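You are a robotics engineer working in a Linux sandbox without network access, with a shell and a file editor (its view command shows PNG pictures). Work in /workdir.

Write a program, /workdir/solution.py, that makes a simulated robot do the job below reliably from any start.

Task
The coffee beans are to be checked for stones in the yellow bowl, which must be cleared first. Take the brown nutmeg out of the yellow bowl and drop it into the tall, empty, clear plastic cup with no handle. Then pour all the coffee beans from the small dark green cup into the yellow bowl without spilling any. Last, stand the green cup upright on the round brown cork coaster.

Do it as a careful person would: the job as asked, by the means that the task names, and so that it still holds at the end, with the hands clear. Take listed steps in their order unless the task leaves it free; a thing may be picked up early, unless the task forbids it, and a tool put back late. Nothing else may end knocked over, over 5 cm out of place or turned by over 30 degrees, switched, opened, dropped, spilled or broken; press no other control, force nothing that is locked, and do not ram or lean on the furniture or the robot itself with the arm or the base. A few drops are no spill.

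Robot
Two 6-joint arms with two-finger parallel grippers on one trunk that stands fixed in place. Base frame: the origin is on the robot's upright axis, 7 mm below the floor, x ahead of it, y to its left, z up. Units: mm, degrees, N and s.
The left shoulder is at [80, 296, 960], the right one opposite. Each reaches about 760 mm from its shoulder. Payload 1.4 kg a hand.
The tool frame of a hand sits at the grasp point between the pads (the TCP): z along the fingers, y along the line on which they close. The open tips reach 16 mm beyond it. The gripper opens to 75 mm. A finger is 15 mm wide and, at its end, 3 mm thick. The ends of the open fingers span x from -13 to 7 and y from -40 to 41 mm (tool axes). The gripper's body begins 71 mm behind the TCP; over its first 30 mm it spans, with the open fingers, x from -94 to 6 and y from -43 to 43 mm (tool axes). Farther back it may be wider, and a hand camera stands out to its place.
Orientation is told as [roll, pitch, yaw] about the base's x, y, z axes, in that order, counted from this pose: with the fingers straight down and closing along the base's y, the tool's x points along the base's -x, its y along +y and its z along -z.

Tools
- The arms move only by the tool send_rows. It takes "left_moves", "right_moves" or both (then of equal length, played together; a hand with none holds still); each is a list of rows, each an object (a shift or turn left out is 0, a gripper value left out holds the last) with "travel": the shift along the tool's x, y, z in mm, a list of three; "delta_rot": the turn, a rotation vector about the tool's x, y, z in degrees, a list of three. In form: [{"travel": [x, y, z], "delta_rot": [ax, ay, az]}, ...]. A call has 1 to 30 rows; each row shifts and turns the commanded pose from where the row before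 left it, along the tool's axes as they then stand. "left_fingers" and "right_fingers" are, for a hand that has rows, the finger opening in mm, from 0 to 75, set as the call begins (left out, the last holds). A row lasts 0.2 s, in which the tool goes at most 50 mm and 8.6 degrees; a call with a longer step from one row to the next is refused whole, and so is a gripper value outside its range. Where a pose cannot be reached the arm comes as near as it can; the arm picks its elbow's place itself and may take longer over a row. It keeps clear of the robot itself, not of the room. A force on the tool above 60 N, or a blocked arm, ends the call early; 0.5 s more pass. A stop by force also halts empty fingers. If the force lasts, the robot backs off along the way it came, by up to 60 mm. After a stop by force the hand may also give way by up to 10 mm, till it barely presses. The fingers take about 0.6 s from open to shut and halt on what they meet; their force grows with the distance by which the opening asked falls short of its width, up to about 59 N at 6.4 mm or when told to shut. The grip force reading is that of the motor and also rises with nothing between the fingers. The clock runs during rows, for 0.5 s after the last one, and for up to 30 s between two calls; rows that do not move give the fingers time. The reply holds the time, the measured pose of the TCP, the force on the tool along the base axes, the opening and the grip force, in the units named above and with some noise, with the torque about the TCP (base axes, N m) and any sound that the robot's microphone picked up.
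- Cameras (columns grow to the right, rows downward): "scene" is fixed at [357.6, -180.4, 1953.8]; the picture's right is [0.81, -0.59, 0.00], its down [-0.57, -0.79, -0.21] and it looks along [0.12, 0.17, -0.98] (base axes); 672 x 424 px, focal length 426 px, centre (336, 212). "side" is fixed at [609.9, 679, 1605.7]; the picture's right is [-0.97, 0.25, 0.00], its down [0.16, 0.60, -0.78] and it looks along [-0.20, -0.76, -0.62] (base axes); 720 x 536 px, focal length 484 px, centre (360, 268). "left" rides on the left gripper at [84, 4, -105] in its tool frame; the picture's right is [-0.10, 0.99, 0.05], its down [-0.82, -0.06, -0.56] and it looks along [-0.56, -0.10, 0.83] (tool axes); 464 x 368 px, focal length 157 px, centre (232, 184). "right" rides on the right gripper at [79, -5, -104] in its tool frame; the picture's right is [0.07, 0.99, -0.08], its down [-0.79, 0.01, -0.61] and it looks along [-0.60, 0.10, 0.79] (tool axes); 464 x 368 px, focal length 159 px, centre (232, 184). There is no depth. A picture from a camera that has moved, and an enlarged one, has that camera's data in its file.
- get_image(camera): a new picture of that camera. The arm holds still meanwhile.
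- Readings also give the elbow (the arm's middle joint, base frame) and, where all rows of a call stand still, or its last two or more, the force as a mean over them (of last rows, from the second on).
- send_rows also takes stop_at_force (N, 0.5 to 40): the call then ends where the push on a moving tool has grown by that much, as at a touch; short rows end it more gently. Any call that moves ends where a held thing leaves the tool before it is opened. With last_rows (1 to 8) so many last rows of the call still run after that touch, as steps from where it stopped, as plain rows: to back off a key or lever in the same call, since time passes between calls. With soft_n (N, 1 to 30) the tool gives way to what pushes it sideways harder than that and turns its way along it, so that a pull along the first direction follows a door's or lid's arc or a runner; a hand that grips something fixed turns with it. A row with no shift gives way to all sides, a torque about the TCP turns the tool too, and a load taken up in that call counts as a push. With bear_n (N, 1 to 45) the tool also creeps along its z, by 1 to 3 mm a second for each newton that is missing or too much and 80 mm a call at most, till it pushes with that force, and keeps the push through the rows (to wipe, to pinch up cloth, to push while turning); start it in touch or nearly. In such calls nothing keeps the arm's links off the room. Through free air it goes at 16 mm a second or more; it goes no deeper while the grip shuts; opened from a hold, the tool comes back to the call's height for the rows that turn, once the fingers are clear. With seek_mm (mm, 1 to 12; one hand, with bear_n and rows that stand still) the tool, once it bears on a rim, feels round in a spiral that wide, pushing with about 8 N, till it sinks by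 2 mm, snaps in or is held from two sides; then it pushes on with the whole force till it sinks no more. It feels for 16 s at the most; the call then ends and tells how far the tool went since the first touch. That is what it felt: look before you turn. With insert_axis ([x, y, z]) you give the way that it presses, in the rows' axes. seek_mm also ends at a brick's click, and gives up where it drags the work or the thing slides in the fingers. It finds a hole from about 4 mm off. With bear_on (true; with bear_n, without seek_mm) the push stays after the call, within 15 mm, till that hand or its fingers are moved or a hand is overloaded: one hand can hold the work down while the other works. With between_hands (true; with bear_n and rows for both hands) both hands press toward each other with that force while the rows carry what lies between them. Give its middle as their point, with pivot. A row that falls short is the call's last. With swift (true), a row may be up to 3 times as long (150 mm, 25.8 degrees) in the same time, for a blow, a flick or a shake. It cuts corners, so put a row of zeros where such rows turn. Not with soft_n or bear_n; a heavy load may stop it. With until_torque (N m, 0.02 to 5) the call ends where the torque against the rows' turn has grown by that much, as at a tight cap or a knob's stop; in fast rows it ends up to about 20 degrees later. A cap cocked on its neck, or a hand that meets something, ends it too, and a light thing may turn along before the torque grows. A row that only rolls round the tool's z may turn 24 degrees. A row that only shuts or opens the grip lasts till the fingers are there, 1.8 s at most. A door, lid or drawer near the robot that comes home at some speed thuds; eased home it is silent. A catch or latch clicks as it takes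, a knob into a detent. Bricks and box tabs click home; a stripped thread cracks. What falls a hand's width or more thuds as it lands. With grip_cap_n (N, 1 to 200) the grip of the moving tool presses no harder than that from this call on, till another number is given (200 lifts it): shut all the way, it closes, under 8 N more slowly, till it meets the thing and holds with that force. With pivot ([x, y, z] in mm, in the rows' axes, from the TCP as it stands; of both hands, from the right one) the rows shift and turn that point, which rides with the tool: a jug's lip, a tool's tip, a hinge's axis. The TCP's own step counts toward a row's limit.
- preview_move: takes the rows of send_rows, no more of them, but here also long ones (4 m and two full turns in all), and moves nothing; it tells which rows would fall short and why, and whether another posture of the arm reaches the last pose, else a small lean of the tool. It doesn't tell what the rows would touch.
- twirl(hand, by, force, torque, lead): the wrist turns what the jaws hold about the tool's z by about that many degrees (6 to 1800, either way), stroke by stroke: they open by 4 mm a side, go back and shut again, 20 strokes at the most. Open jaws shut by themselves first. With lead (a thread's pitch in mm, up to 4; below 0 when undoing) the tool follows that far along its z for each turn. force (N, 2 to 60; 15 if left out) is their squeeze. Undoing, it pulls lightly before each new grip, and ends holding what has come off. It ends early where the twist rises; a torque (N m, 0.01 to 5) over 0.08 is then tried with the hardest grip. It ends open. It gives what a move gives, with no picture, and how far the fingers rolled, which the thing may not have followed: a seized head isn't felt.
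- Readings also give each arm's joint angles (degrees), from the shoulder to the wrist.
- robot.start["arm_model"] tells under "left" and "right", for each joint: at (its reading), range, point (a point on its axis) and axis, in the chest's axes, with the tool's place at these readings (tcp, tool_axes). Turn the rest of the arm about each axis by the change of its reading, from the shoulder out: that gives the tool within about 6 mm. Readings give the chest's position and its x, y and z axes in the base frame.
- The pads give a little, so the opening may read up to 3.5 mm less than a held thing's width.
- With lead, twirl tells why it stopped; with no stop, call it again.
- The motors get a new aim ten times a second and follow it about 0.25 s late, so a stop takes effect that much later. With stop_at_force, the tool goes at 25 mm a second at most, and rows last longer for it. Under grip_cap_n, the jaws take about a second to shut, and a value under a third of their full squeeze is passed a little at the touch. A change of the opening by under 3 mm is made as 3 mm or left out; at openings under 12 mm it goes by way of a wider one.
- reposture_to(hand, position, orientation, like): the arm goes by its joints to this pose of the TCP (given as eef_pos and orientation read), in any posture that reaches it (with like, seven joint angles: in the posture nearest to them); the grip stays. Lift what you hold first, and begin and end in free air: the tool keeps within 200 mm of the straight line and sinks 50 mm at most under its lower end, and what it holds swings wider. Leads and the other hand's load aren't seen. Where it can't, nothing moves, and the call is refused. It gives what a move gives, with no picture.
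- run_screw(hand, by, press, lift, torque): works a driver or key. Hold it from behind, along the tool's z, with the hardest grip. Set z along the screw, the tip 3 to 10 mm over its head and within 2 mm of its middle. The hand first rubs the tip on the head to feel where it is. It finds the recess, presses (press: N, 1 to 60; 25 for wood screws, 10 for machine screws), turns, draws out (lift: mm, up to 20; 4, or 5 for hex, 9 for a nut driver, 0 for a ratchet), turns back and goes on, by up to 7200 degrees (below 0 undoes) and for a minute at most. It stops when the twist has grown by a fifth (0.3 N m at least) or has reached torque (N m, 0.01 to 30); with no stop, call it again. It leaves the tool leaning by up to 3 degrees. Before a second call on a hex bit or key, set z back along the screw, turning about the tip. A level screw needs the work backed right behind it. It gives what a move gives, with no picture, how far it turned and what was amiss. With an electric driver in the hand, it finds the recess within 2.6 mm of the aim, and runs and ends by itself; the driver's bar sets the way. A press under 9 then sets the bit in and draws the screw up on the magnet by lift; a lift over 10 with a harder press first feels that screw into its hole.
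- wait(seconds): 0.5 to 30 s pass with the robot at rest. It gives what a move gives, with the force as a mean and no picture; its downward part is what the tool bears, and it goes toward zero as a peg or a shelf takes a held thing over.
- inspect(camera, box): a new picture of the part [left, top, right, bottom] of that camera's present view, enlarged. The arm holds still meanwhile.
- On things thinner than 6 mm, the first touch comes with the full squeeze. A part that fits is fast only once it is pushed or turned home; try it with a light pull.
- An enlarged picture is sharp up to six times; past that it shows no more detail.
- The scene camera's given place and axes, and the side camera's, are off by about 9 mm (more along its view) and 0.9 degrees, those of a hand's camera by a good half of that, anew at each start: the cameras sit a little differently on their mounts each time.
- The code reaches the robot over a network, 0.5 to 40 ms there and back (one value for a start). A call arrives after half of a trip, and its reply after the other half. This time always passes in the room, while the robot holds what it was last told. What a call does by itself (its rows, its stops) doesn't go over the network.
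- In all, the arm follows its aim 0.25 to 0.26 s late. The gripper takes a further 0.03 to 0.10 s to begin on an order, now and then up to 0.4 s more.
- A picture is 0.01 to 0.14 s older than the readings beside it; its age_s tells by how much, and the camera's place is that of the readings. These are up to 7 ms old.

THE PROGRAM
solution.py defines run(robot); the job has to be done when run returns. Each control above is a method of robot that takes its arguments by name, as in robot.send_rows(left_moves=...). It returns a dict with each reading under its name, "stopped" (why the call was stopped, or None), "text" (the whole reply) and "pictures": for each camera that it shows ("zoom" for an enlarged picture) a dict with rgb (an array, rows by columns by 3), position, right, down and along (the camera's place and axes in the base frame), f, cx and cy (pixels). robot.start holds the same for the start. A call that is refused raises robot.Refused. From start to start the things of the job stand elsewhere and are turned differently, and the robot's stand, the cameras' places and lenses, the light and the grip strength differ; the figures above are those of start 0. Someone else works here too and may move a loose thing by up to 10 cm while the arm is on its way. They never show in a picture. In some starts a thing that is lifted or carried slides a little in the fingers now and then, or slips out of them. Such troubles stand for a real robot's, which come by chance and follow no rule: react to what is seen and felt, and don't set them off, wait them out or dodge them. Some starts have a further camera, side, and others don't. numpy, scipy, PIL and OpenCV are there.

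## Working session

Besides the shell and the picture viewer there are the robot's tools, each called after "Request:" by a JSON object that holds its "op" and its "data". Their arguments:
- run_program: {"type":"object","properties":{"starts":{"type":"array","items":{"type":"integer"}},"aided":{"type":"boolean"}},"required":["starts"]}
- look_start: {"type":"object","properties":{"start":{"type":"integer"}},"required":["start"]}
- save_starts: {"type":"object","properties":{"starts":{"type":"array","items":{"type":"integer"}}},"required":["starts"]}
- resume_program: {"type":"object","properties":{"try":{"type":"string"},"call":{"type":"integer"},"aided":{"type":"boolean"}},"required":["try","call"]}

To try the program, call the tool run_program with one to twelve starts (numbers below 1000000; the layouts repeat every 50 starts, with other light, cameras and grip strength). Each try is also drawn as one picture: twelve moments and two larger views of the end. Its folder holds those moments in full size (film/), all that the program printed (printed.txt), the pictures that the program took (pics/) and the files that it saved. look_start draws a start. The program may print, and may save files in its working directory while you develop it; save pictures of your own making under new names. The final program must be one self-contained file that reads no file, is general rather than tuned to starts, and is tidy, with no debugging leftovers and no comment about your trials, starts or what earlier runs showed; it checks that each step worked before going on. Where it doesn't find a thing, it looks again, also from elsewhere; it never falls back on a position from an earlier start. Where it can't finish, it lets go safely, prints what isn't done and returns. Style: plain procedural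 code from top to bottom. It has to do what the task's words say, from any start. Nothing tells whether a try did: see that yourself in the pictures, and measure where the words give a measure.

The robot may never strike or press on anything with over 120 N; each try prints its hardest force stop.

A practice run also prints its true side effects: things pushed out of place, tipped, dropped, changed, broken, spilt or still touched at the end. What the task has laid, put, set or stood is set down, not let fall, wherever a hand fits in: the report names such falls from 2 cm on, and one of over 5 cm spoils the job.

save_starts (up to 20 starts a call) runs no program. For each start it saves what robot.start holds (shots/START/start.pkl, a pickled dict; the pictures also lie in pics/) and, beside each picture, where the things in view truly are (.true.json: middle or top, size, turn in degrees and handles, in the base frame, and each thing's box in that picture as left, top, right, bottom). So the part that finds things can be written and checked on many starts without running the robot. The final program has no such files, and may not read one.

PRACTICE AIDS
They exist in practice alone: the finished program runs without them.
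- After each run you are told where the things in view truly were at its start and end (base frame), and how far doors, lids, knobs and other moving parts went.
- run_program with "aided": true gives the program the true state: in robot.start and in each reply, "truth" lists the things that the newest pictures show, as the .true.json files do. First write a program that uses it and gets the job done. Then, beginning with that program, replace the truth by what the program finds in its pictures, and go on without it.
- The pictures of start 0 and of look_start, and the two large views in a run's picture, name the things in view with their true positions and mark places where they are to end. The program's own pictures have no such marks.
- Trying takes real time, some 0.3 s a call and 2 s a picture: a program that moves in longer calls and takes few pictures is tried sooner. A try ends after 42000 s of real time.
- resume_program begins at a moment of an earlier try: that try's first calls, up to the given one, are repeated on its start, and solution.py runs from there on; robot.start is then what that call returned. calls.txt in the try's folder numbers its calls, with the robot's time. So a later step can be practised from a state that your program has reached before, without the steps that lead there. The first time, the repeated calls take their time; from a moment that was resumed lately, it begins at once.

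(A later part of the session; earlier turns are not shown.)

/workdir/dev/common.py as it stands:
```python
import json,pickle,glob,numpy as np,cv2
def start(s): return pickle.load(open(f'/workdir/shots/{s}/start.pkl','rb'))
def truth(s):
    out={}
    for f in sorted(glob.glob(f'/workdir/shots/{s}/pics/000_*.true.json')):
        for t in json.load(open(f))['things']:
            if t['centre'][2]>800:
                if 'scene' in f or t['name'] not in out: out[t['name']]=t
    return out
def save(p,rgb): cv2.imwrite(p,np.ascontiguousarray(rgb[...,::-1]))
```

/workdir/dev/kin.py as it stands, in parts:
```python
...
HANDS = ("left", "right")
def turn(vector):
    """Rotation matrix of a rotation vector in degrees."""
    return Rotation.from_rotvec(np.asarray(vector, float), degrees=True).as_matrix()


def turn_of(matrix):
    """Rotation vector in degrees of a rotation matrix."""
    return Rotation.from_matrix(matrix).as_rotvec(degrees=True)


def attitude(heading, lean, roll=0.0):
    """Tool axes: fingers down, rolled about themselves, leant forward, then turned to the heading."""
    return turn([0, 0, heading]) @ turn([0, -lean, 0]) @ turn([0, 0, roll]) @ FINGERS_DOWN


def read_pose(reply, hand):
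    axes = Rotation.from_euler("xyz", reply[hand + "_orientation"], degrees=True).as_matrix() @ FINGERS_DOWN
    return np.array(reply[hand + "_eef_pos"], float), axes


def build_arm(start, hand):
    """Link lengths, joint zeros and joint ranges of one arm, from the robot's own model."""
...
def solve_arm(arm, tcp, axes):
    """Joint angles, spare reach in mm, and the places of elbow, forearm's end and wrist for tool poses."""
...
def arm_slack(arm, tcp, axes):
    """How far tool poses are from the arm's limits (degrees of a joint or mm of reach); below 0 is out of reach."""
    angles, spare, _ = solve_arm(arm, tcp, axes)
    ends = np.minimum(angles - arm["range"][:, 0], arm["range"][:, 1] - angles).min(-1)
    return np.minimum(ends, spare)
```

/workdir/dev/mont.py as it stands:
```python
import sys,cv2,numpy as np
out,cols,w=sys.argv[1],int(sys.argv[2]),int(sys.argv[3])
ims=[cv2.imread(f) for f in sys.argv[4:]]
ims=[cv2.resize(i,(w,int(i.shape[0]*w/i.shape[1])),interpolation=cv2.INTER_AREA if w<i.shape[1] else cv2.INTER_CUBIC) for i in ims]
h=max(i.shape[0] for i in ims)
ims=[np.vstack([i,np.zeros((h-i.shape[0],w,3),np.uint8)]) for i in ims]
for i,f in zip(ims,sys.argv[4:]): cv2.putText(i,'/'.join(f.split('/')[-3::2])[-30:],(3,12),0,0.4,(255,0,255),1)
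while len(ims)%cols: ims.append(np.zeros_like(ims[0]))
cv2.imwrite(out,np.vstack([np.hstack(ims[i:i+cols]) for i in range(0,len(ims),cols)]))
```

```bash
cd /workdir/dev; python3 -c "
from common import *
import cv2
im=np.full((1300,900,3),255,np.uint8)
for s in range(50):
    T=truth(s);o=f'{s:2d} '
    for n,c in zip(['nutmeg','shaker cup','coffee bean cup','coaster'],[(255,160,0),(0,0,255),(0,150,0),(150,80,0)]):
        p=np.array(T[n]['centre'][:2]); o+='%s L%d R%d  '%(n[:3],np.linalg.norm(p-[60,300]),np.linalg.norm(p-[60,-300]))
    g=lambda a,b:np.linalg.norm(np.array(T[a]['centre'][:2])-T[b]['centre'][:2])
    p=np.array(T['nutmeg']['centre'][:2])-[60,-300]
    print(o,'b-s %d b-c %d c-c %d'%(g('yellow bowl','shaker cup'),g('yellow bowl','coffee bean cup'),g('coaster','coffee bean cup')),'nutyaw',T['nutmeg']['yaw'],'head %d'%np.degrees(np.arctan2(p[1],p[0])))
"
```

```text
 0 nut L620 R546  sha L750 R484  cof L474 R647  coa L594 R805   b-s 202 b-c 237 c-c 161 nutyaw -86.0 head 24
 1 nut L658 R535  sha L867 R500  cof L496 R532  coa L436 R669   b-s 297 b-c 176 c-c 184 nutyaw -86.0 head 19
 2 nut L538 R609  sha L645 R455  cof L426 R682  coa L450 R844   b-s 246 b-c 180 c-c 188 nutyaw -84.0 head 37
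 3 nut L657 R555  sha L754 R495  cof L646 R703  coa L494 R795   b-s 168 b-c 186 c-c 280 nutyaw -86.0 head 20
 4 nut L741 R471  sha L926 R454  cof L704 R588  coa L661 R648   b-s 284 b-c 173 c-c 111 nutyaw -95.0 head 3
 5 nut L623 R530  sha L697 R434  cof L471 R623  coa L532 R847   b-s 168 b-c 233 c-c 239 nutyaw -86.0 head 23
 6 nut L659 R573  sha L695 R386  cof L480 R607  coa L509 R809   b-s 241 b-c 222 c-c 223 nutyaw -94.0 head 21
 7 nut L647 R494  sha L749 R410  cof L518 R552  coa L510 R696   b-s 191 b-c 178 c-c 166 nutyaw -87.0 head 18
 8 nut L705 R649  sha L768 R535  cof L619 R719  coa L567 R777   b-s 203 b-c 175 c-c 125 nutyaw -85.0 head 21
 9 nut L620 R584  sha L750 R499  cof L522 R639  coa L442 R735   b-s 227 b-c 152 c-c 180 nutyaw -96.0 head 26
10 nut L589 R638  sha L667 R406  cof L505 R781  coa L464 R856   b-s 313 b-c 247 c-c 147 nutyaw -87.0 head 33
11 nut L708 R623  sha L738 R453  cof L642 R711  coa L459 R726   b-s 232 b-c 171 c-c 236 nutyaw -87.0 head 19
12 nut L719 R552  sha L840 R557  cof L541 R480  coa L440 R680   b-s 154 b-c 178 c-c 276 nutyaw -88.0 head 12
13 nut L595 R598  sha L700 R458  cof L511 R671  coa L535 R788   b-s 244 b-c 157 c-c 128 nutyaw -92.0 head 30
14 nut L599 R548  sha L744 R397  cof L539 R745  coa L412 R744   b-s 295 b-c 272 c-c 157 nutyaw -97.0 head 27
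15 nut L616 R545  sha L775 R441  cof L426 R565  coa L567 R849   b-s 275 b-c 214 c-c 283 nutyaw -96.0 head 25
16 nut L543 R599  sha L676 R555  cof L372 R653  coa L467 R783   b-s 182 b-c 220 c-c 133 nutyaw -86.0 head 36
17 nut L642 R471  sha L745 R416  cof L657 R656  coa L408 R567   b-s 163 b-c 207 c-c 250 nutyaw -91.0 head 17
18 nut L519 R553  sha L697 R379  cof L337 R549  coa L413 R724   b-s 321 b-c 187 c-c 174 nutyaw -90.0 head 36
19 nut L594 R496  sha L699 R346  cof L462 R635  coa L364 R753   b-s 242 b-c 248 c-c 218 nutyaw -93.0 head 25
20 nut L665 R554  sha L715 R388  cof L511 R539  coa L544 R751   b-s 231 b-c 163 c-c 227 nutyaw -86.0 head 19
21 nut L614 R548  sha L736 R504  cof L513 R715  coa L371 R686   b-s 176 b-c 271 c-c 151 nutyaw -85.0 head 25
22 nut L623 R612  sha L730 R485  cof L654 R810  coa L406 R719   b-s 243 b-c 226 c-c 260 nutyaw -85.0 head 28
23 nut L588 R553  sha L735 R468  cof L417 R633  coa L576 R772   b-s 234 b-c 237 c-c 172 nutyaw -96.0 head 28
24 nut L574 R604  sha L718 R450  cof L553 R743  coa L555 R841   b-s 296 b-c 180 c-c 128 nutyaw -86.0 head 33
25 nut L576 R523  sha L685 R363  cof L560 R709  coa L404 R735   b-s 251 b-c 223 c-c 209 nutyaw -92.0 head 28
26 nut L693 R541  sha L649 R388  cof L646 R710  coa L524 R769   b-s 156 b-c 244 c-c 208 nutyaw -91.0 head 15
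27 nut L631 R593  sha L706 R485  cof L477 R674  coa L386 R730   b-s 188 b-c 237 c-c 152 nutyaw -84.0 head 26
28 nut L578 R583  sha L734 R377  cof L538 R676  coa L560 R892   b-s 357 b-c 135 c-c 264 nutyaw -93.0 head 31
29 nut L616 R551  sha L751 R496  cof L668 R750  coa L473 R768   b-s 202 b-c 211 c-c 265 nutyaw -96.0 head 25
30 nut L702 R545  sha L763 R445  cof L601 R649  coa L510 R683   b-s 176 b-c 215 c-c 133 nutyaw -87.0 head 14
31 nut L656 R511  sha L831 R470  cof L652 R704  coa L649 R813   b-s 251 b-c 233 c-c 145 nutyaw -95.0 head 18
32 nut L654 R569  sha L749 R396  cof L480 R600  coa L553 R832   b-s 284 b-c 212 c-c 241 nutyaw -89.0 head 22
33 nut L670 R497  sha L866 R486  cof L461 R477  coa L483 R711   b-s 261 b-c 215 c-c 244 nutyaw -91.0 head 15
34 nut L628 R559  sha L789 R485  cof L487 R579  coa L391 R738   b-s 256 b-c 165 c-c 249 nutyaw -87.0 head 24
35 nut L705 R573  sha L922 R581  cof L652 R708  coa L641 R861   b-s 287 b-c 212 c-c 214 nutyaw -84.0 head 16
36 nut L711 R518  sha L883 R489  cof L737 R708  coa L539 R684   b-s 256 b-c 220 c-c 230 nutyaw -96.0 head 11
37 nut L617 R582  sha L650 R386  cof L459 R592  coa L489 R732   b-s 237 b-c 180 c-c 145 nutyaw -90.0 head 27
38 nut L668 R559  sha L784 R468  cof L538 R661  coa L509 R796   b-s 225 b-c 235 c-c 189 nutyaw -96.0 head 19
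39 nut L537 R469  sha L594 R325  cof L420 R658  coa L540 R804   b-s 174 b-c 271 c-c 152 nutyaw -90.0 head 31
40 nut L719 R532  sha L853 R514  cof L640 R618  coa L705 R853   b-s 191 b-c 173 c-c 259 nutyaw -94.0 head 11
41 nut L568 R490  sha L685 R457  cof L579 R671  coa L413 R637   b-s 148 b-c 197 c-c 174 nutyaw -91.0 head 28
42 nut L625 R530  sha L702 R323  cof L420 R571  coa L568 R735   b-s 284 b-c 241 c-c 182 nutyaw -97.0 head 23
43 nut L606 R604  sha L731 R448  cof L621 R809  coa L511 R771   b-s 286 b-c 243 c-c 118 nutyaw -94.0 head 29
44 nut L606 R506  sha L755 R394  cof L550 R696  coa L444 R787   b-s 262 b-c 254 c-c 218 nutyaw -90.0 head 24
45 nut L679 R574  sha L794 R462  cof L686 R736  coa L602 R820   b-s 252 b-c 196 c-c 202 nutyaw -88.0 head 19
46 nut L669 R542  sha L752 R401  cof L569 R661  coa L407 R720   b-s 238 b-c 223 c-c 235 nutyaw -89.0 head 18
47 nut L707 R536  sha L826 R433  cof L552 R536  coa L676 R859   b-s 256 b-c 176 c-c 331 nutyaw -89.0 head 13
48 nut L681 R536  sha L817 R474  cof L486 R593  coa L660 R776   b-s 226 b-c 253 c-c 203 nutyaw -89.0 head 16
49 nut L709 R579  sha L879 R575  cof L682 R678  coa L656 R915   b-s 229 b-c 145 c-c 347 nutyaw -85.0 head 16
```

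```bash
cd /workdir/dev; cat > exp_base.py <<'E'

import pickle
def setup(robot):
    S={'robot':robot,'last':robot.start,'cmd':{h:read_pose(robot.start,h) for h in HANDS},'arm':{h:build_arm(robot.start,h) for h in HANDS},'log':[]}
    S['T']={t['name']:t for t in robot.start['truth']}
    return S
def path(S,h,poses,quiet=False,**kw):
    p0,R0=S['cmd'][h]; rows=[]
    for p,R in poses:
        rows.append({'travel':(R0.T@(p-p0)).tolist(),'delta_rot':turn_of(R0.T@R).tolist()}); p0,R0=p,R
    for i in range(0,len(rows),30):
        r=S['robot'].send_rows(**{h+'_moves':rows[i:i+30]},**kw)
        if r['stopped']: break
    S['cmd'][h]=(p0,R0); S['last']=r
    pm,Rm=read_pose(r,h)
    extra=[l for l in r['text'].split('\n') if not l.startswith(('left_','right_','t:','chest','left joints','right joints'))]
    if not quiet: print(h[0],'t',r['t'],'to',p0.round(1),'err',(pm-p0).round(1),turn_of(Rm@R0.T).round(1),'q',np.round(r[h+'_joint angles']).astype(int),'F',r[h+'_wrist_force'],'w',r[h+'_width'],r[h+'_grasp_force'],r['stopped'],extra)
    if r['stopped'] or 'out of reach' in r['text']: S['cmd'][h]=(pm,Rm)
    return r
def line(a,b,mm=35,deg=7):
    (p0,R0),(p,R)=a,b; p=np.array(p,float); rv=turn_of(R0.T@R)
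    n=int(max(np.linalg.norm(p-p0)/mm,np.linalg.norm(rv)/deg))+1
    return [(p0+(p-p0)*k/n,R0@turn(rv*k/n)) for k in range(1,n+1)]
def go(S,h,p,R=None,mm=35,deg=7,**kw):
    if R is None: R=S['cmd'][h][1]
    return path(S,h,line(S['cmd'][h],(p,R),mm,deg),**kw)
def proj(c,P):
    d=np.asarray(P)-c['position']; z=d@c['along']
    return np.stack([c['cx']+c['f']*(d@c['right'])/z,c['cy']+c['f']*(d@c['down'])/z],-1)
def snap(S,cam,box=None,tag=''):
    r=S['robot'].get_image(camera=cam) if box is None else S['robot'].inspect(camera=cam,box=[int(b) for b in box])
    pic=list(r['pictures'].values())[0]
    for t in r.get('truth',[]): S['T'][t['name']]=t
    S['log'].append({'cam':cam,'tag':tag,'box':box,'pic':pic,'read':{k:v for k,v in S['last'].items() if k not in('pictures','truth','text')},'truth':dict(S['T'])})
    return pic
def zoom(S,cam,P,rad,tag=''):
    c=S['robot'].start['pictures'][cam]; u,v=proj(c,P); k=rad*c['f']/((np.array(P)-c['position'])@c['along']); H,W=c['rgb'].shape[:2]
    return snap(S,cam,[max(0,u-k*1.3),max(0,v-k),min(W,u+k*1.3),min(H,v+k)],tag)
def dump(S): pickle.dump(S['log'],open('log.pkl','wb'))
E
cat > e2.py <<'E'
def run(robot):
    S=setup(robot); T=S['T']; rng=np.random.default_rng(1)
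    for h in HANDS:
        p,R=S['cmd'][h]; go(S,h,[p[0],p[1],1025])
        b=S['arm'][h]['base']; hd=np.degrees(np.arctan2(p[1]-b[1],p[0]-b[0]))
        go(S,h,[p[0],p[1],1120],attitude(hd,30)); go(S,h,[300,b[1],1120],attitude(0,30))
    p=S['cmd']['left'][0]
    for k in range(1,7): go(S,'left',p+np.array([1.,1,1])*k)
    for k in range(5,-1,-1): go(S,'left',p+np.array([1.,1,1])*k)
    snap(S,'scene')
    bowl=np.array(T['yellow bowl']['centre']); cup=np.array(T['coffee bean cup']['centre']); z0=T['yellow bowl']['foot_top_z'][0]
    for h in HANDS:
        arm=S['arm'][h]; n=0
        for it in range(20000):
            if n>=(12 if h=='left' else 6): break
            c=(bowl+cup)/2 if h=='left' else bowl
            p=np.array([c[0]+rng.uniform(-130,30),c[1]+rng.uniform(-100,100),z0+rng.uniform(130 if h=='left' else 200,250)])
            b=arm['base']; hd=np.degrees(np.arctan2(p[1]-b[1],p[0]-b[0]))
            wild=n>=6
            R=attitude(hd+rng.uniform(-1,1)*(80 if wild else 15),rng.uniform(20,65),rng.uniform(-180,180) if wild else 0)
            L=line(S['cmd'][h],(p,R))
            if min(arm_slack(arm,*q) for q in L)<2: continue
            if min((q[0]+q[1]@np.array(v))[2] for q in L for v in ([84,0,-105],[-94,0,-71]))<z0+(130 if h=='left' else 190): continue
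            if wild and abs(solve_arm(arm,p,R)[0][5])<50: continue
            cp=p+R@[82,0,-103]; al=R@[-.6,0,.8]
            if any((x-cp)@al/np.linalg.norm(x-cp)<.7 or (R.T@(x-cp))@[-.8,0,-.6]>0 for x in ([bowl,cup] if h=='left' else [bowl])): continue
            path(S,h,L); snap(S,h); n+=1
        go(S,h,S['cmd'][h][0]*[1,1,0]+[0,0,1120]); go(S,h,[300,arm['base'][1],1120],attitude(0,30))
    R=attitude(-10,90); go(S,'left',[600,200,1150],R); 
    R=attitude(-10,90,-42); go(S,'left',[600,200,1150],R); zoom(S,'side',[500,215,1150],140,'prof')
    R=attitude(-10,90,48); go(S,'left',[600,200,1150],R); zoom(S,'side',[500,215,1170],140,'prof')
    snap(S,'left',[150,120,330,260]); go(S,'left',[600,200,1150],R,left_fingers=40);go(S,'left',[600,200,1150],R);snap(S,'left',[150,120,330,260])
    go(S,'left',[600,200,1150],R,left_fingers=0);go(S,'left',[600,200,1150],R);snap(S,'left',[150,120,330,260])
    dump(S)
E
cat kin.py exp_base.py e2.py > ../solution.py
```

```text
(no output)
```

Request:
{"op": "run_program", "data": {"starts": [0,1,9,24], "aided": true}}

```text
start 0: the program ran to its end; ended at 67 s after 71 calls; force stops 0; side effects: none; picture: runs/005_start0/film.png
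truly, at the start (base frame, mm): nutmeg middle [557.0, -72.0, 901.0], turned -86.0 degrees; shaker cup middle [544.0, -274.0, 962.0], turned -107.0 degrees; coffee bean cup middle [514.0, 162.0, 920.0], turned -68.0 degrees; yellow bowl middle [557.0, -72.0, 918.0], turned -86.0 degrees; coaster middle [652.0, 246.0, 890.0], turned 74.0 degrees; tall glass middle [437.0, 216.0, 655.0], turned -17.0 degrees; tall glass middle [427.0, 128.0, 655.0], turned 3.0 degrees; glass middle [465.0, -254.0, 635.0], turned 94.0 degrees; glass middle [413.0, -164.0, 635.0], turned 107.0 degrees; ramekin middle [445.0, -357.0, 610.0], turned -78.0 degrees; plate middle [474.0, 422.0, 675.0], turned -45.0 degrees; plate middle [474.0, 422.0, 669.0], turned 44.0 degrees; plate middle [474.0, 422.0, 663.0], turned -120.0 degrees; coffee tin middle [519.0, 497.0, 933.0], turned -69.0 degrees; plate middle [474.0, 423.0, 657.0], turned -22.0 degrees; plate middle [473.0, 422.0, 651.0], turned 131.0 degrees
truly, at the end (base frame, mm): nutmeg middle [557.0, -72.0, 901.0], turned -86.0 degrees; shaker cup middle [544.0, -274.0, 962.0], turned -107.0 degrees; coffee bean cup middle [514.0, 162.0, 920.0], turned -68.0 degrees; yellow bowl middle [557.0, -72.0, 918.0], turned -86.0 degrees; coaster middle [652.0, 246.0, 890.0], turned 74.0 degrees; microwave door middle [308.0, -617.0, 1113.0], turned to 0.0 degrees (shut 0.0, open 100.0); kitchen roll middle [884.0, 289.0, 1000.0], turned -86.0 degrees; clear jug middle [716.0, 478.0, 962.0], turned -176.0 degrees; coffee tin middle [519.0, 497.0, 933.0], turned -69.0 degrees; microwave stop button middle [80.0, -616.0, 1022.0], slid to -0.0 (shut 0.0, open 2.0); microwave start button middle [36.0, -619.0, 1022.0], slid to -0.0 (shut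 0.0, open 2.0); toaster oven door middle [299.0, -669.0, 1376.0], turned to -0.0 degrees (shut 0.0, open 88.0)
truly, parts that move: microwave door turns from 0 (shut) to 100 (open) degrees: 0 at the start, 0 to 0 on the way, 0 at the end; microwave stop button slides from 0 (shut) to 2 (open) mm: -0 at the start, -0 to -0 on the way, -0 at the end; microwave start button slides from 0 (shut) to 2 (open) mm: -0 at the start, -0 to -0 on the way, -0 at the end; milk frother switch slides from 0 (shut) to 16 (open) mm: 0 at the start, 0 to 0 on the way, 0 at the end; milk frother whisk turns from 0 (shut) to 360 (open) degrees: 0 at the start, 0 to 0 on the way, 0 at the end; coffee maker switch slides from 0 (shut) to 16 (open) mm: 0 at the start, 0 to 0 on the way, 0 at the end; toaster oven door turns from 0 (shut) to 88 (open) degrees: -0 at the start, -0 to -0 on the way, -0 at the end
.5 to [ 431.6   91.9 1017.5] err [ 0.  -0.9 -3.9] [ 0.1  0.8 -0.5] q [ 41  14   0  89  56 106 -89] F [3.1, -2.9, 1.5] w 74.9 0.0 None []
l t 40.8 to [ 431.6   91.9 1120. ] err [-2.   1.4 -0.8] [-0.4  0.5 -0.5] q [ 41  19   0  57  81 106 -89] F [-5.3, 7.2, -7.6] w 74.9 0.1 None []
l t 45.1 to [ 300.  300. 1120.] err [1.7 0.1 0.7] [ 0.5 -0.1 -0.3] q [  0 -16   0  87  79  90   0] F [3.0, -1.1, 4.8] w 74.9 0.1 None []
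r t 47.3 to [ 464.8  -94.6 1099.3] err [-0.5 -2.8 -0.6] [-0.3  0.4 -0.7] q [26 12  0 73 50 86 -4] F [-2.9, -2.1, -3.3] w 74.9 0.1 None []
r t 48.6 to [ 549.5 -169.7 1097.2] err [-0.8  0.7  2.2] [ 0.  -0.5  0.6] q [14 25  0 56 53 87 -3] F [-2.3, 0.1, -1.5] w 74.9 0.1 None []
r t 50.0 to [ 441.3  -93.5 1115.9] err [ 1.8 -0.3 -5. ] [-0.1  0.5  0.4] q [31 15  0 63 63 99 11] F [-3.6, -3.6, -6.0] w 74.9 0.1 None []
r t 51.0 to [ 484.6  -74.8 1135. ] err [-2.6  1.   2.4] [ 0.5 -0.3 -0.1] q [30 25  0 45 66 99 10] F [-9.6, -4.5, -9.6] w 74.9 0.1 None []
r t 52.3 to [ 526.8 -142.6 1127.1] err [-1.1  0.1  3.6] [ 0.4 -0.7 -0.2] q [20 35  0 29 75 97  8] F [-8.5, -1.2, -6.5] w 74.9 0.0 None []
r t 53.1 to [ 516.3 -151.3 1135.4] err [ 1.9  2.4 -6.3] [-0.1  0.7 -0.2] q [19 33  0 32 74 92  3] F [10.6, 4.1, 7.9] w 74.9 0.1 None []
r t 53.9 to [ 516.3 -151.3 1120. ] err [ 1.6  2.2 -5.3] [-0.1  0.8 -0.2] q [19 28  0 44 68 92  3] F [8.4, 3.5, 7.8] w 74.9 0.1 None []
r t 56.1 to [ 300. -300. 1120.] err [ 2.3 -2.1 -0.6] [-0.1 -0.4  0. ] q [  0 -16   0  88  78  90  -1] F [3.3, 2.4, 5.1] w 74.9 0.1 None []
l t 58.7 to [ 600.  200. 1150.] err [-4.3  3.6 -6.3] [-0.1  0.9  0.5] q [ 10   7   0 103 -20  91   0] F [-7.0, 2.3, -3.3] w 74.9 0.0 None []
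l t 60.6 to [ 600.  200. 1150.] err [-1.7  2.   5. ] [-0.5 -0.3 -0.3] q [ 15   8   0 104 -22  94 -42] F [0.8, -0.1, 1.7] w 74.9 0.0 None []
l t 63.9 to [ 600.  200. 1150.] err [-1.3 -1.5  5.7] [ 0.3 -0.2 -0.1] q [  6   8   0 104 -22  86  48] F [3.7, -0.2, 2.6] w 74.9 0.0 None []
l t 64.9 to [ 600.  200. 1150.] err [-1.  -0.9  5.6] [ 0.3 -0.3 -0.1] q [  6   9   0 104 -22  86  48] F [-0.7, -0.1, 1.9] w 40.0 0.1 None []
l t 65.6 to [ 600.  200. 1150.] err [-1.  -0.9  5.6] [ 0.3 -0.3 -0.1] q [  6   9   0 104 -22  86  48] F [-0.8, -0.9, 1.9] w 40.0 0.1 None []
l t 66.6 to [ 600.  200. 1150.] err [-1.1 -1.   5.2] [ 0.1 -0.3 -0.1] q [  6   9   0 104 -23  86  48] F [0.5, -0.7, 1.3] w 0.0 45.3 None []
l t 67.3 to [ 600.  200. 1150.] err [-1.1 -1.   5.2] [ 0.1 -0.3 -0.1] q [  6   9   0 104 -23  86  48] F [1.3, -0.3, 2.5] w 0.0 44.9 None []

start 1: the program ran to its end; ended at 69 s after 71 calls; force stops 0; side effects: none; picture: runs/005_start1/film.png
truly, at the start (base frame, mm): nutmeg middle [565.0, -122.0, 889.0], turned -86.0 degrees; shaker cup middle [546.0, -419.0, 951.0], turned -20.0 degrees; coffee bean cup middle [477.0, 31.0, 909.0], turned 4.0 degrees; yellow bowl middle [565.0, -122.0, 907.0], turned -86.0 degrees; coaster middle [488.0, 215.0, 879.0], turned 121.0 degrees; coffee tin middle [529.0, 447.0, 921.0], turned -69.0 degrees; glass middle [425.0, -259.0, 624.0], turned 138.0 degrees; tall glass middle [444.0, 207.0, 643.0], turned -17.0 degrees; plate middle [481.0, 413.0, 663.0], turned -46.0 degrees; plate middle [481.0, 413.0, 658.0], turned 44.0 degrees; plate middle [481.0, 413.0, 652.0], turned -120.0 degrees; plate middle [481.0, 413.0, 646.0], turned -22.0 degrees; tall glass middle [403.0, 128.0, 643.0], turned -13.0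 degrees; plate middle [480.0, 413.0, 640.0], turned 131.0 degrees; ramekin middle [438.0, -393.0, 599.0], turned -32.0 degrees; plate middle [481.0, 413.0, 634.0], turned -97.0 degrees
truly, at the end (base frame, mm): nutmeg middle [565.0, -122.0, 889.0], turned -86.0 degrees; shaker cup middle [546.0, -419.0, 951.0], turned -20.0 degrees; coffee bean cup middle [477.0, 31.0, 909.0], turned 4.0 degrees; yellow bowl middle [565.0, -122.0, 907.0], turned -86.0 degrees; coaster middle [488.0, 215.0, 879.0], turned 121.0 degrees; microwave door middle [313.0, -626.0, 1102.0], turned to 0.0 degrees (shut 0.0, open 100.0); coffee tin middle [529.0, 447.0, 921.0], turned -69.0 degrees; kitchen roll middle [890.0, 279.0, 990.0], turned -86.0 degrees; clear jug middle [723.0, 468.0, 951.0], turned -176.0 degrees; microwave time dial middle [62.0, -617.0, 1106.0], turned to -0.0 degrees (shut 0.0, open 330.0); microwave start button middle [41.0, -627.0, 1010.0], slid to -0.0 (shut 0.0, open 2.0); toaster oven door middle [304.0, -678.0, 1365.0], turned to -0.0 degrees (shut 0.0, open 88.0)
truly, parts that move: microwave door turns from 0 (shut) to 100 (open) degrees: 0 at the start, 0 to 0 on the way, 0 at the end; microwave start button slides from 0 (shut) to 2 (open) mm: -0 at the start, -0 to -0 on the way, -0 at the end; milk frother switch slides from 0 (shut) to 16 (open) mm: 0 at the start, 0 to 0 on the way, 0 at the end; microwave time dial turns from 0 (shut) to 330 (open) degrees: -0 at the start, -0 to -0 on the way, -0 at the end; toaster oven door turns from 0 (shut) to 88 (open) degrees: -0 at the start, -0 to -0 on the way, -0 at the end
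[ 425.2   40.9 1120. ] err [ -0.7   0.7 -28.2] [-0.7 -0.6  0.1] q [ 39  34   0  34  88  88 -51] F [-4.4, 3.5, -4.3] w 74.9 0.0 None ['left hand out of reach, approached as far as the arm can: row 1 (row 1: joint 4 at its end (1 is at the shoulder); short by 12.0 mm and 0.0 degrees)']
l t 48.6 to [ 300.   300.1 1120. ] err [ 5.4  0.4 -0.2] [ 0.7 -0.1 -0.4] q [  0 -15   0  87  79  91   0] F [0.3, -1.1, -0.2] w 74.9 0.1 None []
r t 50.5 to [ 472.4 -141.4 1089.8] err [-4.5 -3.9 -1.8] [0.1 0.6 0.2] q [ 24   6   0  83  44 102  11] F [-4.4, -3.2, -4.2] w 74.9 0.0 None []
r t 51.4 to [ 437.5 -161.5 1113.6] err [-0.8 -0.2  0.8] [ 0.  -0.6 -0. ] q [22 11  0 66 67 97 10] F [-3.6, -0.9, -5.4] w 74.9 0.1 None []
r t 52.4 to [ 464.4 -174.4 1111.2] err [ 0.3  1.4 -2.6] [0.1 0.5 0.2] q [20  7  0 76 53 98  8] F [6.5, 3.5, 5.2] w 74.9 0.1 None []
r t 53.3 to [ 440.4 -212.7 1087.6] err [3.9 1.  0.1] [-0.1 -0.1 -0.4] q [13  4  0 82 55 89 -1] F [6.7, 1.9, 5.0] w 74.9 0.0 None []
r t 54.4 to [ 467.7 -161.5 1099.1] err [ 2.  -1.1  4.7] [ 0.1 -0.2 -0.7] q [16  4  0 84 43 82 -7] F [-0.8, 0.0, 0.3] w 74.9 0.0 None []
r t 55.5 to [ 471.7  -72.7 1124. ] err [0.  0.2 1.5] [ 0.5 -0.4  0.4] q [31 19  0 58 57 97  7] F [-7.4, -5.2, -7.1] w 74.9 0.0 None []
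r t 56.3 to [ 471.7  -72.7 1120. ] err [0.5 0.7 2.3] [ 0.4 -0.1  0.3] q [31 19  0 59 57 97  7] F [1.8, 1.2, 2.9] w 74.9 0.1 None []
r t 58.6 to [ 300.  -299.9 1120. ] err [ 3.6 -0.3  1. ] [-0.2 -0.2  0.1] q [  0 -16   0  87  79  90   0] F [0.7, -0.4, 1.1] w 74.9 0.1 None []
l t 61.1 to [ 600.  200. 1150.] err [-2.5  1.3 -4.7] [0.3 0.8 0.1] q [ 11   8   0 102 -19  91   0] F [-6.8, 2.1, -2.8] w 74.9 0.1 None []
l t 62.8 to [ 600.  200. 1150.] err [-1.1 -0.6  2.3] [-0.  -0.1 -0.7] q [ 15   9   0 103 -22  94 -42] F [5.0, 0.0, 4.3] w 74.9 0.0 None []
l t 65.9 to [ 600.  200. 1150.] err [-0.9 -0.9  4. ] [ 0.8 -0.4 -0.1] q [  6   9   0 104 -23  86  47] F [-0.1, -0.6, 2.0] w 74.9 0.0 None []
l t 66.9 to [ 600.  200. 1150.] err [-0.9 -1.   4. ] [ 0.7 -0.4 -0.1] q [  6   9   0 104 -23  86  47] F [0.5, -0.7, 1.8] w 39.9 0.1 None []
l t 67.6 to [ 600.  200. 1150.] err [-0.9 -1.   4. ] [ 0.7 -0.4 -0.1] q [  6   9   0 104 -23  86  47] F [-1.3, 0.1, 1.6] w 39.9 0.0 None []
l t 68.5 to [ 600.  200. 1150.] err [-1.4 -1.4  4. ] [ 0.7 -0.4 -0.6] q [  6   9   0 104 -23  85  47] F [-0.9, -0.4, -0.2] w 0.0 40.7 None []
l t 69.2 to [ 600.  200. 1150.] err [-1.4 -1.4  4. ] [ 0.7 -0.4 -0.6] q [  6   9   0 104 -23  85  47] F [-1.0, -0.5, 2.0] w 0.0 41.0 None []

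start 9: the program ran to its end; ended at 68 s after 71 calls; force stops 0; side effects: none; picture: runs/005_start9/film.png
truly, at the start (base frame, mm): nutmeg middle [582.0, -36.0, 902.0], turned -96.0 degrees; shaker cup middle [558.0, -262.0, 964.0], turned 88.0 degrees; coffee bean cup middle [548.0, 113.0, 922.0], turned -54.0 degrees; yellow bowl middle [582.0, -36.0, 920.0], turned -96.0 degrees; coaster middle [502.0, 288.0, 892.0], turned -31.0 degrees; glass middle [445.0, -304.0, 637.0], turned 104.0 degrees; glass middle [462.0, -214.0, 637.0], turned 99.0 degrees; ramekin middle [408.0, -422.0, 612.0], turned -88.0 degrees; tall glass middle [461.0, 183.0, 657.0], turned -69.0 degrees; plate middle [574.0, 339.0, 676.0], turned -56.0 degrees; plate middle [573.0, 339.0, 671.0], turned 34.0 degrees; plate middle [573.0, 339.0, 665.0], turned -130.0 degrees; glass middle [471.0, -124.0, 637.0], turned 61.0 degrees; tall glass middle [568.0, -326.0, 657.0], turned -153.0 degrees; plate middle [574.0, 339.0, 659.0], turned -32.0 degrees; plate middle [573.0, 339.0, 653.0], turned 121.0 degrees
truly, at the end (base frame, mm): nutmeg middle [582.0, -36.0, 902.0], turned -96.0 degrees; shaker cup middle [558.0, -262.0, 964.0], turned 88.0 degrees; coffee bean cup middle [548.0, 113.0, 922.0], turned -54.0 degrees; yellow bowl middle [582.0, -36.0, 920.0], turned -96.0 degrees; coaster middle [502.0, 288.0, 892.0], turned -31.0 degrees; clear jug middle [822.0, 352.0, 964.0], turned 174.0 degrees; microwave door middle [227.0, -655.0, 1115.0], turned to 0.0 degrees (shut 0.0, open 100.0); kitchen roll middle [953.0, 136.0, 1016.0], turned -96.0 degrees; coffee tin middle [645.0, 530.0, 934.0], turned -79.0 degrees; microwave stop button middle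 [2.0, -613.0, 1023.0], slid to -0.0 (shut 0.0, open 2.0)
truly, parts that move: milk frother switch slides from 0 (shut) to 16 (open) mm: 0 at the start, 0 to 0 on the way, 0 at the end; microwave door turns from 0 (shut) to 100 (open) degrees: 0 at the start, 0 to 0 on the way, 0 at the end; microwave stop button slides from 0 (shut) to 2 (open) mm: -0 at the start, -0 to -0 on the way, -0 at the end
97.5] err [ 1.4 -0.  -5.4] [0.1 0.7 0.1] q [  32   28    0   55   69  103 -114] F [8.2, -5.4, 5.7] w 75.1 0.0 None []
l t 41.1 to [ 524.7   99.3 1120. ] err [-1.1  2.   5.9] [-0.8 -0.8  0.2] q [  32   30    0   44   76  103 -114] F [-4.7, 4.5, -2.3] w 75.1 0.1 None []
l t 45.9 to [ 300.   299.9 1120. ] err [ 2.8 -0.1  0.9] [ 0.8 -0.6 -0. ] q [  1 -16   0  87  78  91   0] F [2.6, -1.6, 1.9] w 75.1 0.0 None []
r t 47.8 to [ 457.4 -126.7 1100.6] err [-2.4 -3.7 -0.3] [ 0.1  0.4 -0.8] q [23 14  0 67 61 89 -1] F [-7.0, -4.1, -7.0] w 75.1 0.1 None []
r t 49.0 to [ 484.7  -75.5 1112.1] err [-1.1 -3.5  5. ] [ 0.2 -0.3 -0.9] q [25 15  0 67 48 82 -7] F [-5.8, -1.7, -2.1] w 75.1 0.1 None []
r t 50.0 to [ 488.3  -15.3 1094.4] err [-3.4 -2.6 -3.8] [-0.7  0.7  0. ] q [ 36  21   0  66  43 100   8] F [-4.7, -4.4, -4.3] w 75.1 0.1 None []
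r t 50.9 to [ 505.8  -39.  1099. ] err [ 0.4  1.  -4.8] [-0.4  1.  -0.4] q [33 15  0 79 27 98  5] F [3.0, 2.3, 0.6] w 75.1 0.0 None []
r t 51.9 to [ 517.7  -32.1 1107.8] err [-2.3  1.5  1.8] [ 0.3 -0.2 -0.4] q [31 27  0 54 49 91  1] F [-10.5, -5.3, -8.6] w 75.1 0.0 None []
r t 53.1 to [ 457.9   17.7 1093.2] err [ 3.  -2.  -4.1] [-0.3  0.6 -0.6] q [37 27  0 55 54 86 -3] F [-3.7, -2.9, -3.6] w 75.1 0.0 None []
r t 54.1 to [ 457.9   17.7 1120. ] err [ 1.  -3.   5.7] [ 0.4 -0.2 -0.6] q [37 31  0 40 64 86 -3] F [-7.0, -6.8, -7.9] w 75.1 0.0 None []
r t 56.8 to [ 300.  -300.1 1120. ] err [2.5 1.  3.2] [-0.3 -0.5 -0.3] q [  1 -16   0  86  79  91   1] F [1.8, 1.4, 4.3] w 75.1 0.0 None []
l t 59.3 to [ 600.  200. 1150.] err [-3.5  2.4 -3.8] [0.1 1.1 0.3] q [ 11   8   0 102 -19  91   0] F [-5.2, 1.0, -1.8] w 75.1 0.0 None []
l t 61.3 to [ 600.  200. 1150.] err [-1.5 -0.4  6.9] [-0.5 -0.6 -0.3] q [ 15   8   0 103 -22  95 -42] F [-2.0, 1.8, 0.9] w 75.1 0.0 None []
l t 64.5 to [ 600.  200. 1150.] err [-1.4  0.1  6.4] [ 0.5 -0.8  0.1] q [  6   8   0 104 -23  86  48] F [3.4, -0.9, 3.0] w 75.1 0.2 None []
l t 65.5 to [ 600.  200. 1150.] err [-1.4 -0.3  5.2] [ 0.5 -0.7  0.1] q [  6   8   0 104 -23  86  48] F [0.3, -0.5, 1.9] w 40.1 0.1 None []
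l t 66.2 to [ 600.  200. 1150.] err [-1.4 -0.3  5.2] [ 0.5 -0.7  0.1] q [  6   8   0 104 -23  86  48] F [1.7, -0.2, 1.6] w 40.1 0.0 None []
l t 67.2 to [ 600.  200. 1150.] err [-1.4 -0.3  5.2] [ 0.5 -0.7  0.1] q [  6   8   0 104 -23  86  48] F [0.5, 0.2, 2.6] w 0.0 43.6 None []
l t 68.0 to [ 600.  200. 1150.] err [-1.4 -0.3  5.2] [ 0.5 -0.7  0.1] q [  6   8   0 104 -23  86  48] F [-0.1, -0.3, 1.6] w 0.0 44.1 None []

start 24: the program ran to its end; ended at 70 s after 71 calls; force stops 0; side effects: none; picture: runs/005_start24/film.png
truly, at the start (base frame, mm): nutmeg middle [567.0, 30.0, 890.0], turned -86.0 degrees; shaker cup middle [509.0, -261.0, 952.0], turned -41.0 degrees; coffee bean cup middle [605.0, 206.0, 910.0], turned 34.0 degrees; yellow bowl middle [567.0, 30.0, 908.0], turned -86.0 degrees; coaster middle [614.0, 334.0, 880.0], turned 166.0 degrees; tall glass middle [455.0, 241.0, 645.0], turned 7.0 degrees; plate middle [493.0, 415.0, 664.0], turned -46.0 degrees; plate middle [492.0, 415.0, 659.0], turned 44.0 degrees; plate middle [492.0, 415.0, 653.0], turned -120.0 degrees; plate middle [493.0, 415.0, 647.0], turned -22.0 degrees; glass middle [477.0, -241.0, 625.0], turned 114.0 degrees; tall glass middle [413.0, 129.0, 645.0], turned 74.0 degrees; plate middle [492.0, 415.0, 641.0], turned 131.0 degrees; ramekin middle [461.0, -364.0, 600.0], turned -78.0 degrees; plate middle [493.0, 415.0, 635.0], turned -97.0 degrees; plate middle [493.0, 415.0, 630.0], turned 13.0 degrees
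truly, at the end (base frame, mm): nutmeg middle [567.0, 30.0, 890.0], turned -86.0 degrees; shaker cup middle [509.0, -261.0, 952.0], turned -41.0 degrees; coffee bean cup middle [605.0, 206.0, 910.0], turned 34.0 degrees; yellow bowl middle [567.0, 30.0, 908.0], turned -86.0 degrees; coaster middle [614.0, 334.0, 880.0], turned 166.0 degrees; microwave door middle [323.0, -624.0, 1103.0], turned to 0.0 degrees (shut 0.0, open 100.0); kitchen roll middle [902.0, 280.0, 992.0], turned -86.0 degrees; clear jug middle [735.0, 470.0, 952.0], turned -176.0 degrees; microwave time dial middle [72.0, -614.0, 1107.0], turned to -0.0 degrees (shut 0.0, open 330.0); microwave stop button middle [95.0, -622.0, 1011.0], slid to -0.0 (shut 0.0, open 2.0); microwave start button middle [51.0, -624.0, 1011.0], slid to -0.0 (shut 0.0, open 2.0)
truly, parts that move: microwave door turns from 0 (shut) to 100 (open) degrees: 0 at the start, 0 to 0 on the way, 0 at the end; microwave stop button slides from 0 (shut) to 2 (open) mm: -0 at the start, -0 to -0 on the way, -0 at the end; microwave start button slides from 0 (shut) to 2 (open) mm: -0 at the start, -0 to -0 on the way, -0 at the end; microwave time dial turns from 0 (shut) to 330 (open) degrees: -0 at the start, -0 to -0 on the way, -0 at the end; milk frother switch slides from 0 (shut) to 16 (open) mm: 0 at the start, 0 to 0 on the way, 0 at the end
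 [ 461.7  206.8 1097.3] err [ 1.9  1.2 -2.9] [ 0.9  0.2 -0.1] q [ -4  -5   0 109  23  59  73] F [4.6, -0.8, 2.5] w 75.0 0.0 None []
l t 44.0 to [ 461.7  206.8 1120. ] err [ 1.1  1.6 -4.8] [ 0.7  0.2 -0.1] q [ -4  -5   0 104  28  59  73] F [-0.4, -1.0, -1.9] w 75.0 0.0 None []
l t 46.9 to [ 300.   299.9 1120. ] err [3.4 0.1 0.8] [-0.3 -0.7  0.4] q [  0 -16   0  87  78  90   0] F [3.2, 1.5, 4.2] w 75.0 0.2 None []
r t 49.6 to [ 464.5   29.1 1110.1] err [-2.5 -4.9 -2.5] [ 0.1 -0.  -0.9] q [38 20  0 65 41 88 -1] F [-7.5, -6.6, -6.0] w 75.0 0.1 None []
r t 50.9 to [ 490.8  -70.  1087.6] err [-3.5  1.8 -0.9] [0.  0.1 0.5] q [30 20  0 65 50 95  5] F [1.5, -0.2, 0.3] w 75.0 0.0 None []
r t 52.0 to [ 439.9  -50.1 1103.2] err [ 1.1 -2.8 -3.8] [-0.4  0.7 -0.5] q [32  2  0 92 30 87 -2] F [7.3, 3.0, 4.2] w 75.0 0.1 None []
r t 53.4 to [ 456.    42.3 1107.4] err [2.4 0.2 0.5] [ 0.3 -0.5 -0.2] q [ 39  40   0  26  70  81 -10] F [-4.4, -2.9, -5.1] w 75.0 0.0 None []
r t 54.5 to [ 454.1  -18.9 1079.4] err [-1.9  1.5 -0.3] [-0.1  0.4  0.7] q [35 18  0 70 46 87 -3] F [6.5, 5.0, 5.0] w 75.0 0.0 None []
r t 55.6 to [ 518.6   -6.1 1108.2] err [-1.8  0.2  6.8] [ 0.2 -0.7  0.5] q [32 31  0 46 52 88 -2] F [-9.2, -6.0, -8.1] w 75.0 0.1 None []
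r t 56.3 to [ 518.6   -6.1 1120. ] err [-0.8 -1.2  6.1] [ 0.1 -0.7  0.4] q [32 34  0 38 56 88 -2] F [-9.1, -6.8, -8.8] w 75.0 0.0 None []
r t 59.0 to [ 300.  -300.1 1120. ] err [4.4 3.1 0. ] [-0.2 -0.5  0.2] q [  1 -16   0  87  78  90   1] F [2.4, 0.9, 2.6] w 75.0 0.0 None []
l t 61.5 to [ 600.  200. 1150.] err [-3.   3.2 -5.6] [-0.1  1.2  0.3] q [ 10   8   0 102 -19  91   0] F [-5.3, 1.8, -2.4] w 75.0 0.1 None []
l t 63.5 to [ 600.  200. 1150.] err [-2.4  2.4  6.2] [-0.5 -0.6 -0.1] q [ 15   8   0 104 -22  95 -42] F [-0.9, -0.1, -1.1] w 75.0 0.0 None []
l t 66.6 to [ 600.  200. 1150.] err [-1.5  0.2  6.3] [ 0.3 -0.7  0.1] q [  6   8   0 104 -23  86  48] F [1.1, -1.0, 2.6] w 75.0 0.1 None []
l t 67.7 to [ 600.  200. 1150.] err [-1.5  0.2  6.3] [ 0.3 -0.7  0.1] q [  6   8   0 104 -23  86  48] F [0.0, -0.3, -0.1] w 39.9 0.1 None []
l t 68.4 to [ 600.  200. 1150.] err [-1.5  0.2  6.3] [ 0.3 -0.7  0.1] q [  6   8   0 104 -23  86  48] F [-0.6, -0.3, 1.0] w 39.9 0.1 None []
l t 69.3 to [ 600.  200. 1150.] err [-1.5  0.   6.3] [ 0.3 -0.7  0.1] q [  6   8   0 104 -23  86  48] F [-0.4, -0.2, 1.5] w 0.0 46.2 None []
l t 70.1 to [ 600.  200. 1150.] err [-1.5  0.   6.3] [ 0.3 -0.7  0.1] q [  6   8   0 104 -23  86  48] F [-0.2, 0.5, 0.6] w 0.0 46.4 None []
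```

```bash
cd /workdir/dev; sed -n 6,18p ../runs/005_start0/printed.txt | cut -c1-100; P=../runs/005_start0/pics; Z=$(ls $P/*zoom.png); python3 mont.py m.png 3 620 $Z $(ls ../runs/005_start9/pics/*zoom.png | sed -n 3p)
```

```text
r t 7.6 to [ 300. -300. 1120.] err [0.9 1.6 0. ] [0.1 0.  0.2] q [  0 -16   0  87  79  90   0] F [2.
l t 8.3 to [ 301.  301. 1121.] err [ 1.2  1.2 -2. ] [0.2 0.2 0.1] q [  0 -16   0  87  79  90   0] F 
l t 9.1 to [ 302.  302. 1122.] err [ 0.6  1.3 -1.6] [ 0.2 -0.   0.1] q [ -1 -16   0  87  79  90  -1]
l t 9.8 to [ 303.  303. 1123.] err [-0.2  1.1 -1.8] [ 0.2 -0.2  0.1] q [ -1 -16   0  87  79  90  -1]
l t 10.5 to [ 304.  304. 1124.] err [ 0.2  0.6 -1.7] [ 0.2 -0.2  0. ] q [ -1 -15   0  86  79  90  -1
l t 11.2 to [ 305.  305. 1125.] err [-0.3  0.7 -1.4] [ 0.2 -0.2  0. ] q [ -2 -15   0  86  79  89  -1
l t 12.0 to [ 306.  306. 1126.] err [ 0.2  0.9 -1. ] [ 0.2 -0.2  0. ] q [ -2 -15   0  85  80  89  -2
l t 12.7 to [ 305.  305. 1125.] err [ 1.1  1.2 -0.2] [ 0.2 -0.2 -0.1] q [ -2 -15   0  85  80  89  -2
l t 13.4 to [ 304.  304. 1124.] err [1.8 2.  0.5] [ 0.2 -0.1 -0.2] q [ -2 -15   0  85  80  89  -2] F
l t 14.2 to [ 303.  303. 1123.] err [1.4 2.4 0.7] [ 0.2 -0.1 -0.2] q [ -2 -15   0  85  80  89  -2] F
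l t 14.9 to [ 302.  302. 1122.] err [0.6 2.  0.2] [ 0.1  0.1 -0.4] q [ -1 -15   0  86  80  89  -1] F
l t 15.6 to [ 301.  301. 1121.] err [0.2 1.8 0.1] [ 0.   0.2 -0.4] q [ -1 -16   0  86  80  89  -1] F
l t 16.4 to [ 300.  300. 1120.] err [-0.1  1.4 -0.8] [-0.1  0.3 -0.4] q [ -1 -16   0  87  79  89  -1
```

View /workdir/dev/m.png

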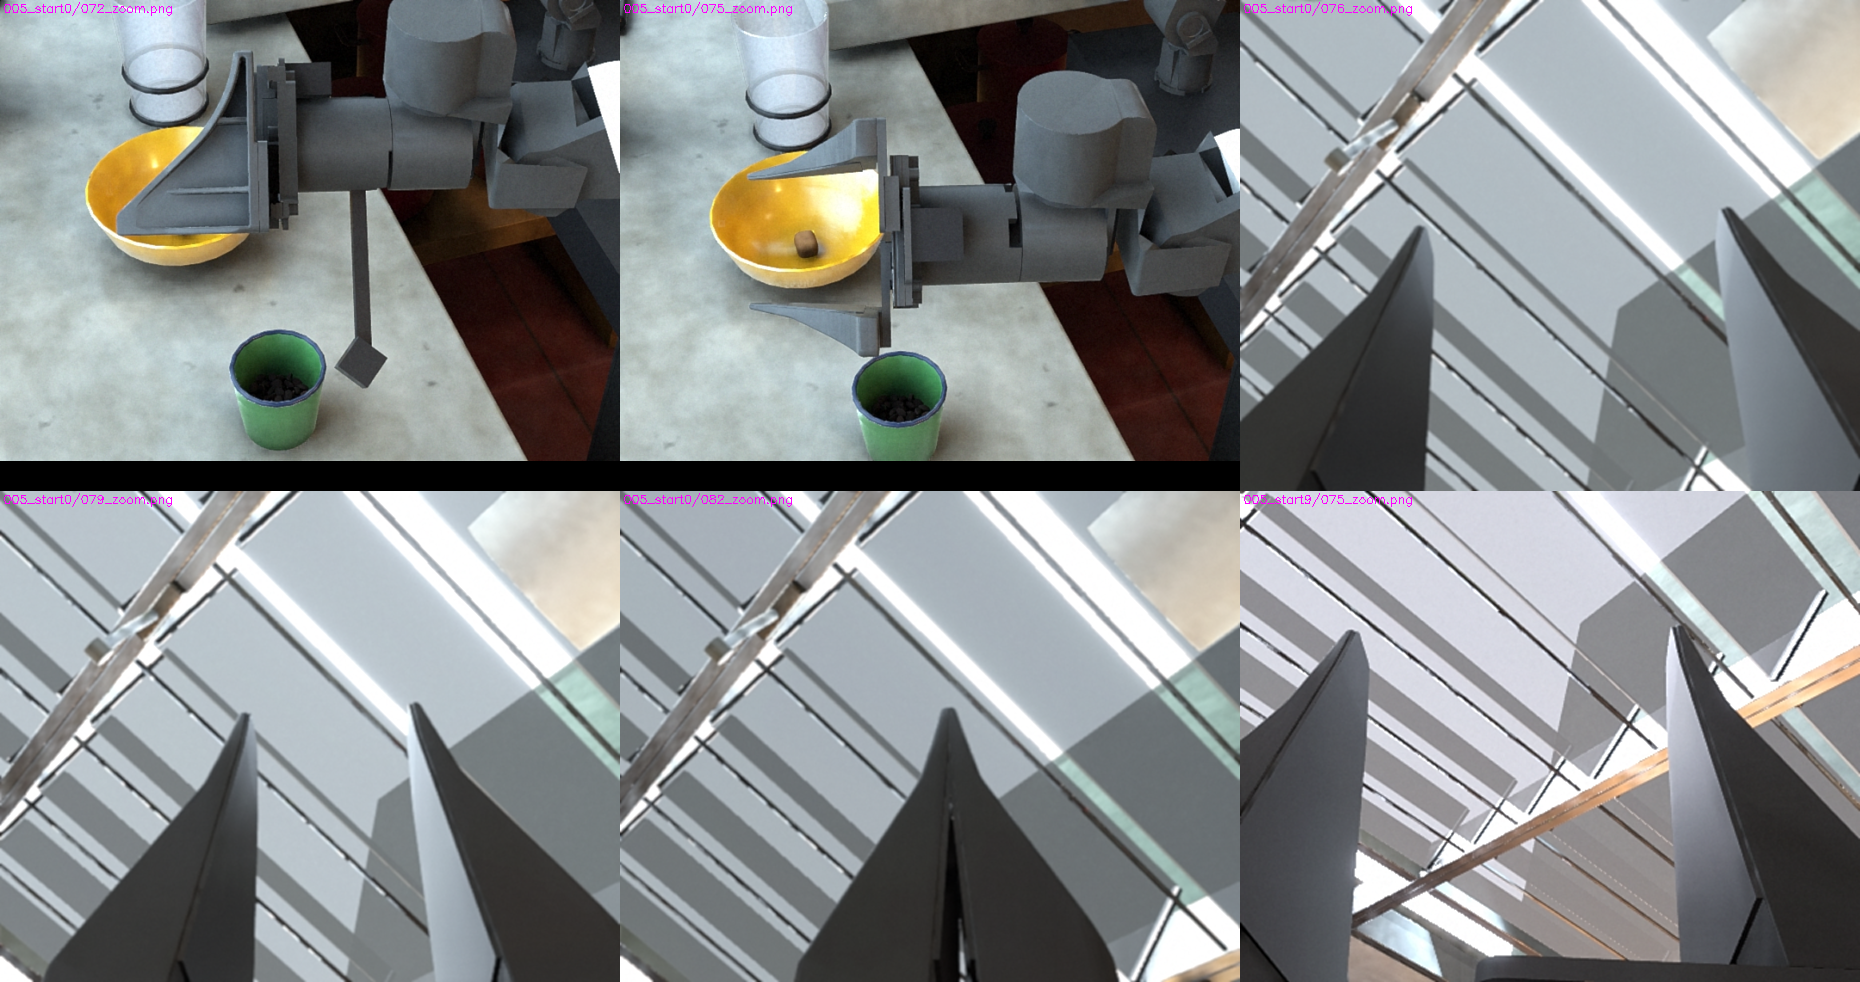

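```bash
cd /workdir/dev; F=""; for s in 0 1 9 24; do P=../runs/005_start$s/pics; F="$F $(ls $P/*left.png | sed -n '3p;10p;12p') $(ls $P/*right.png | sed -n 3p)"; done; python3 mont.py m.png 4 440 $F
```

```text
(no output)
```

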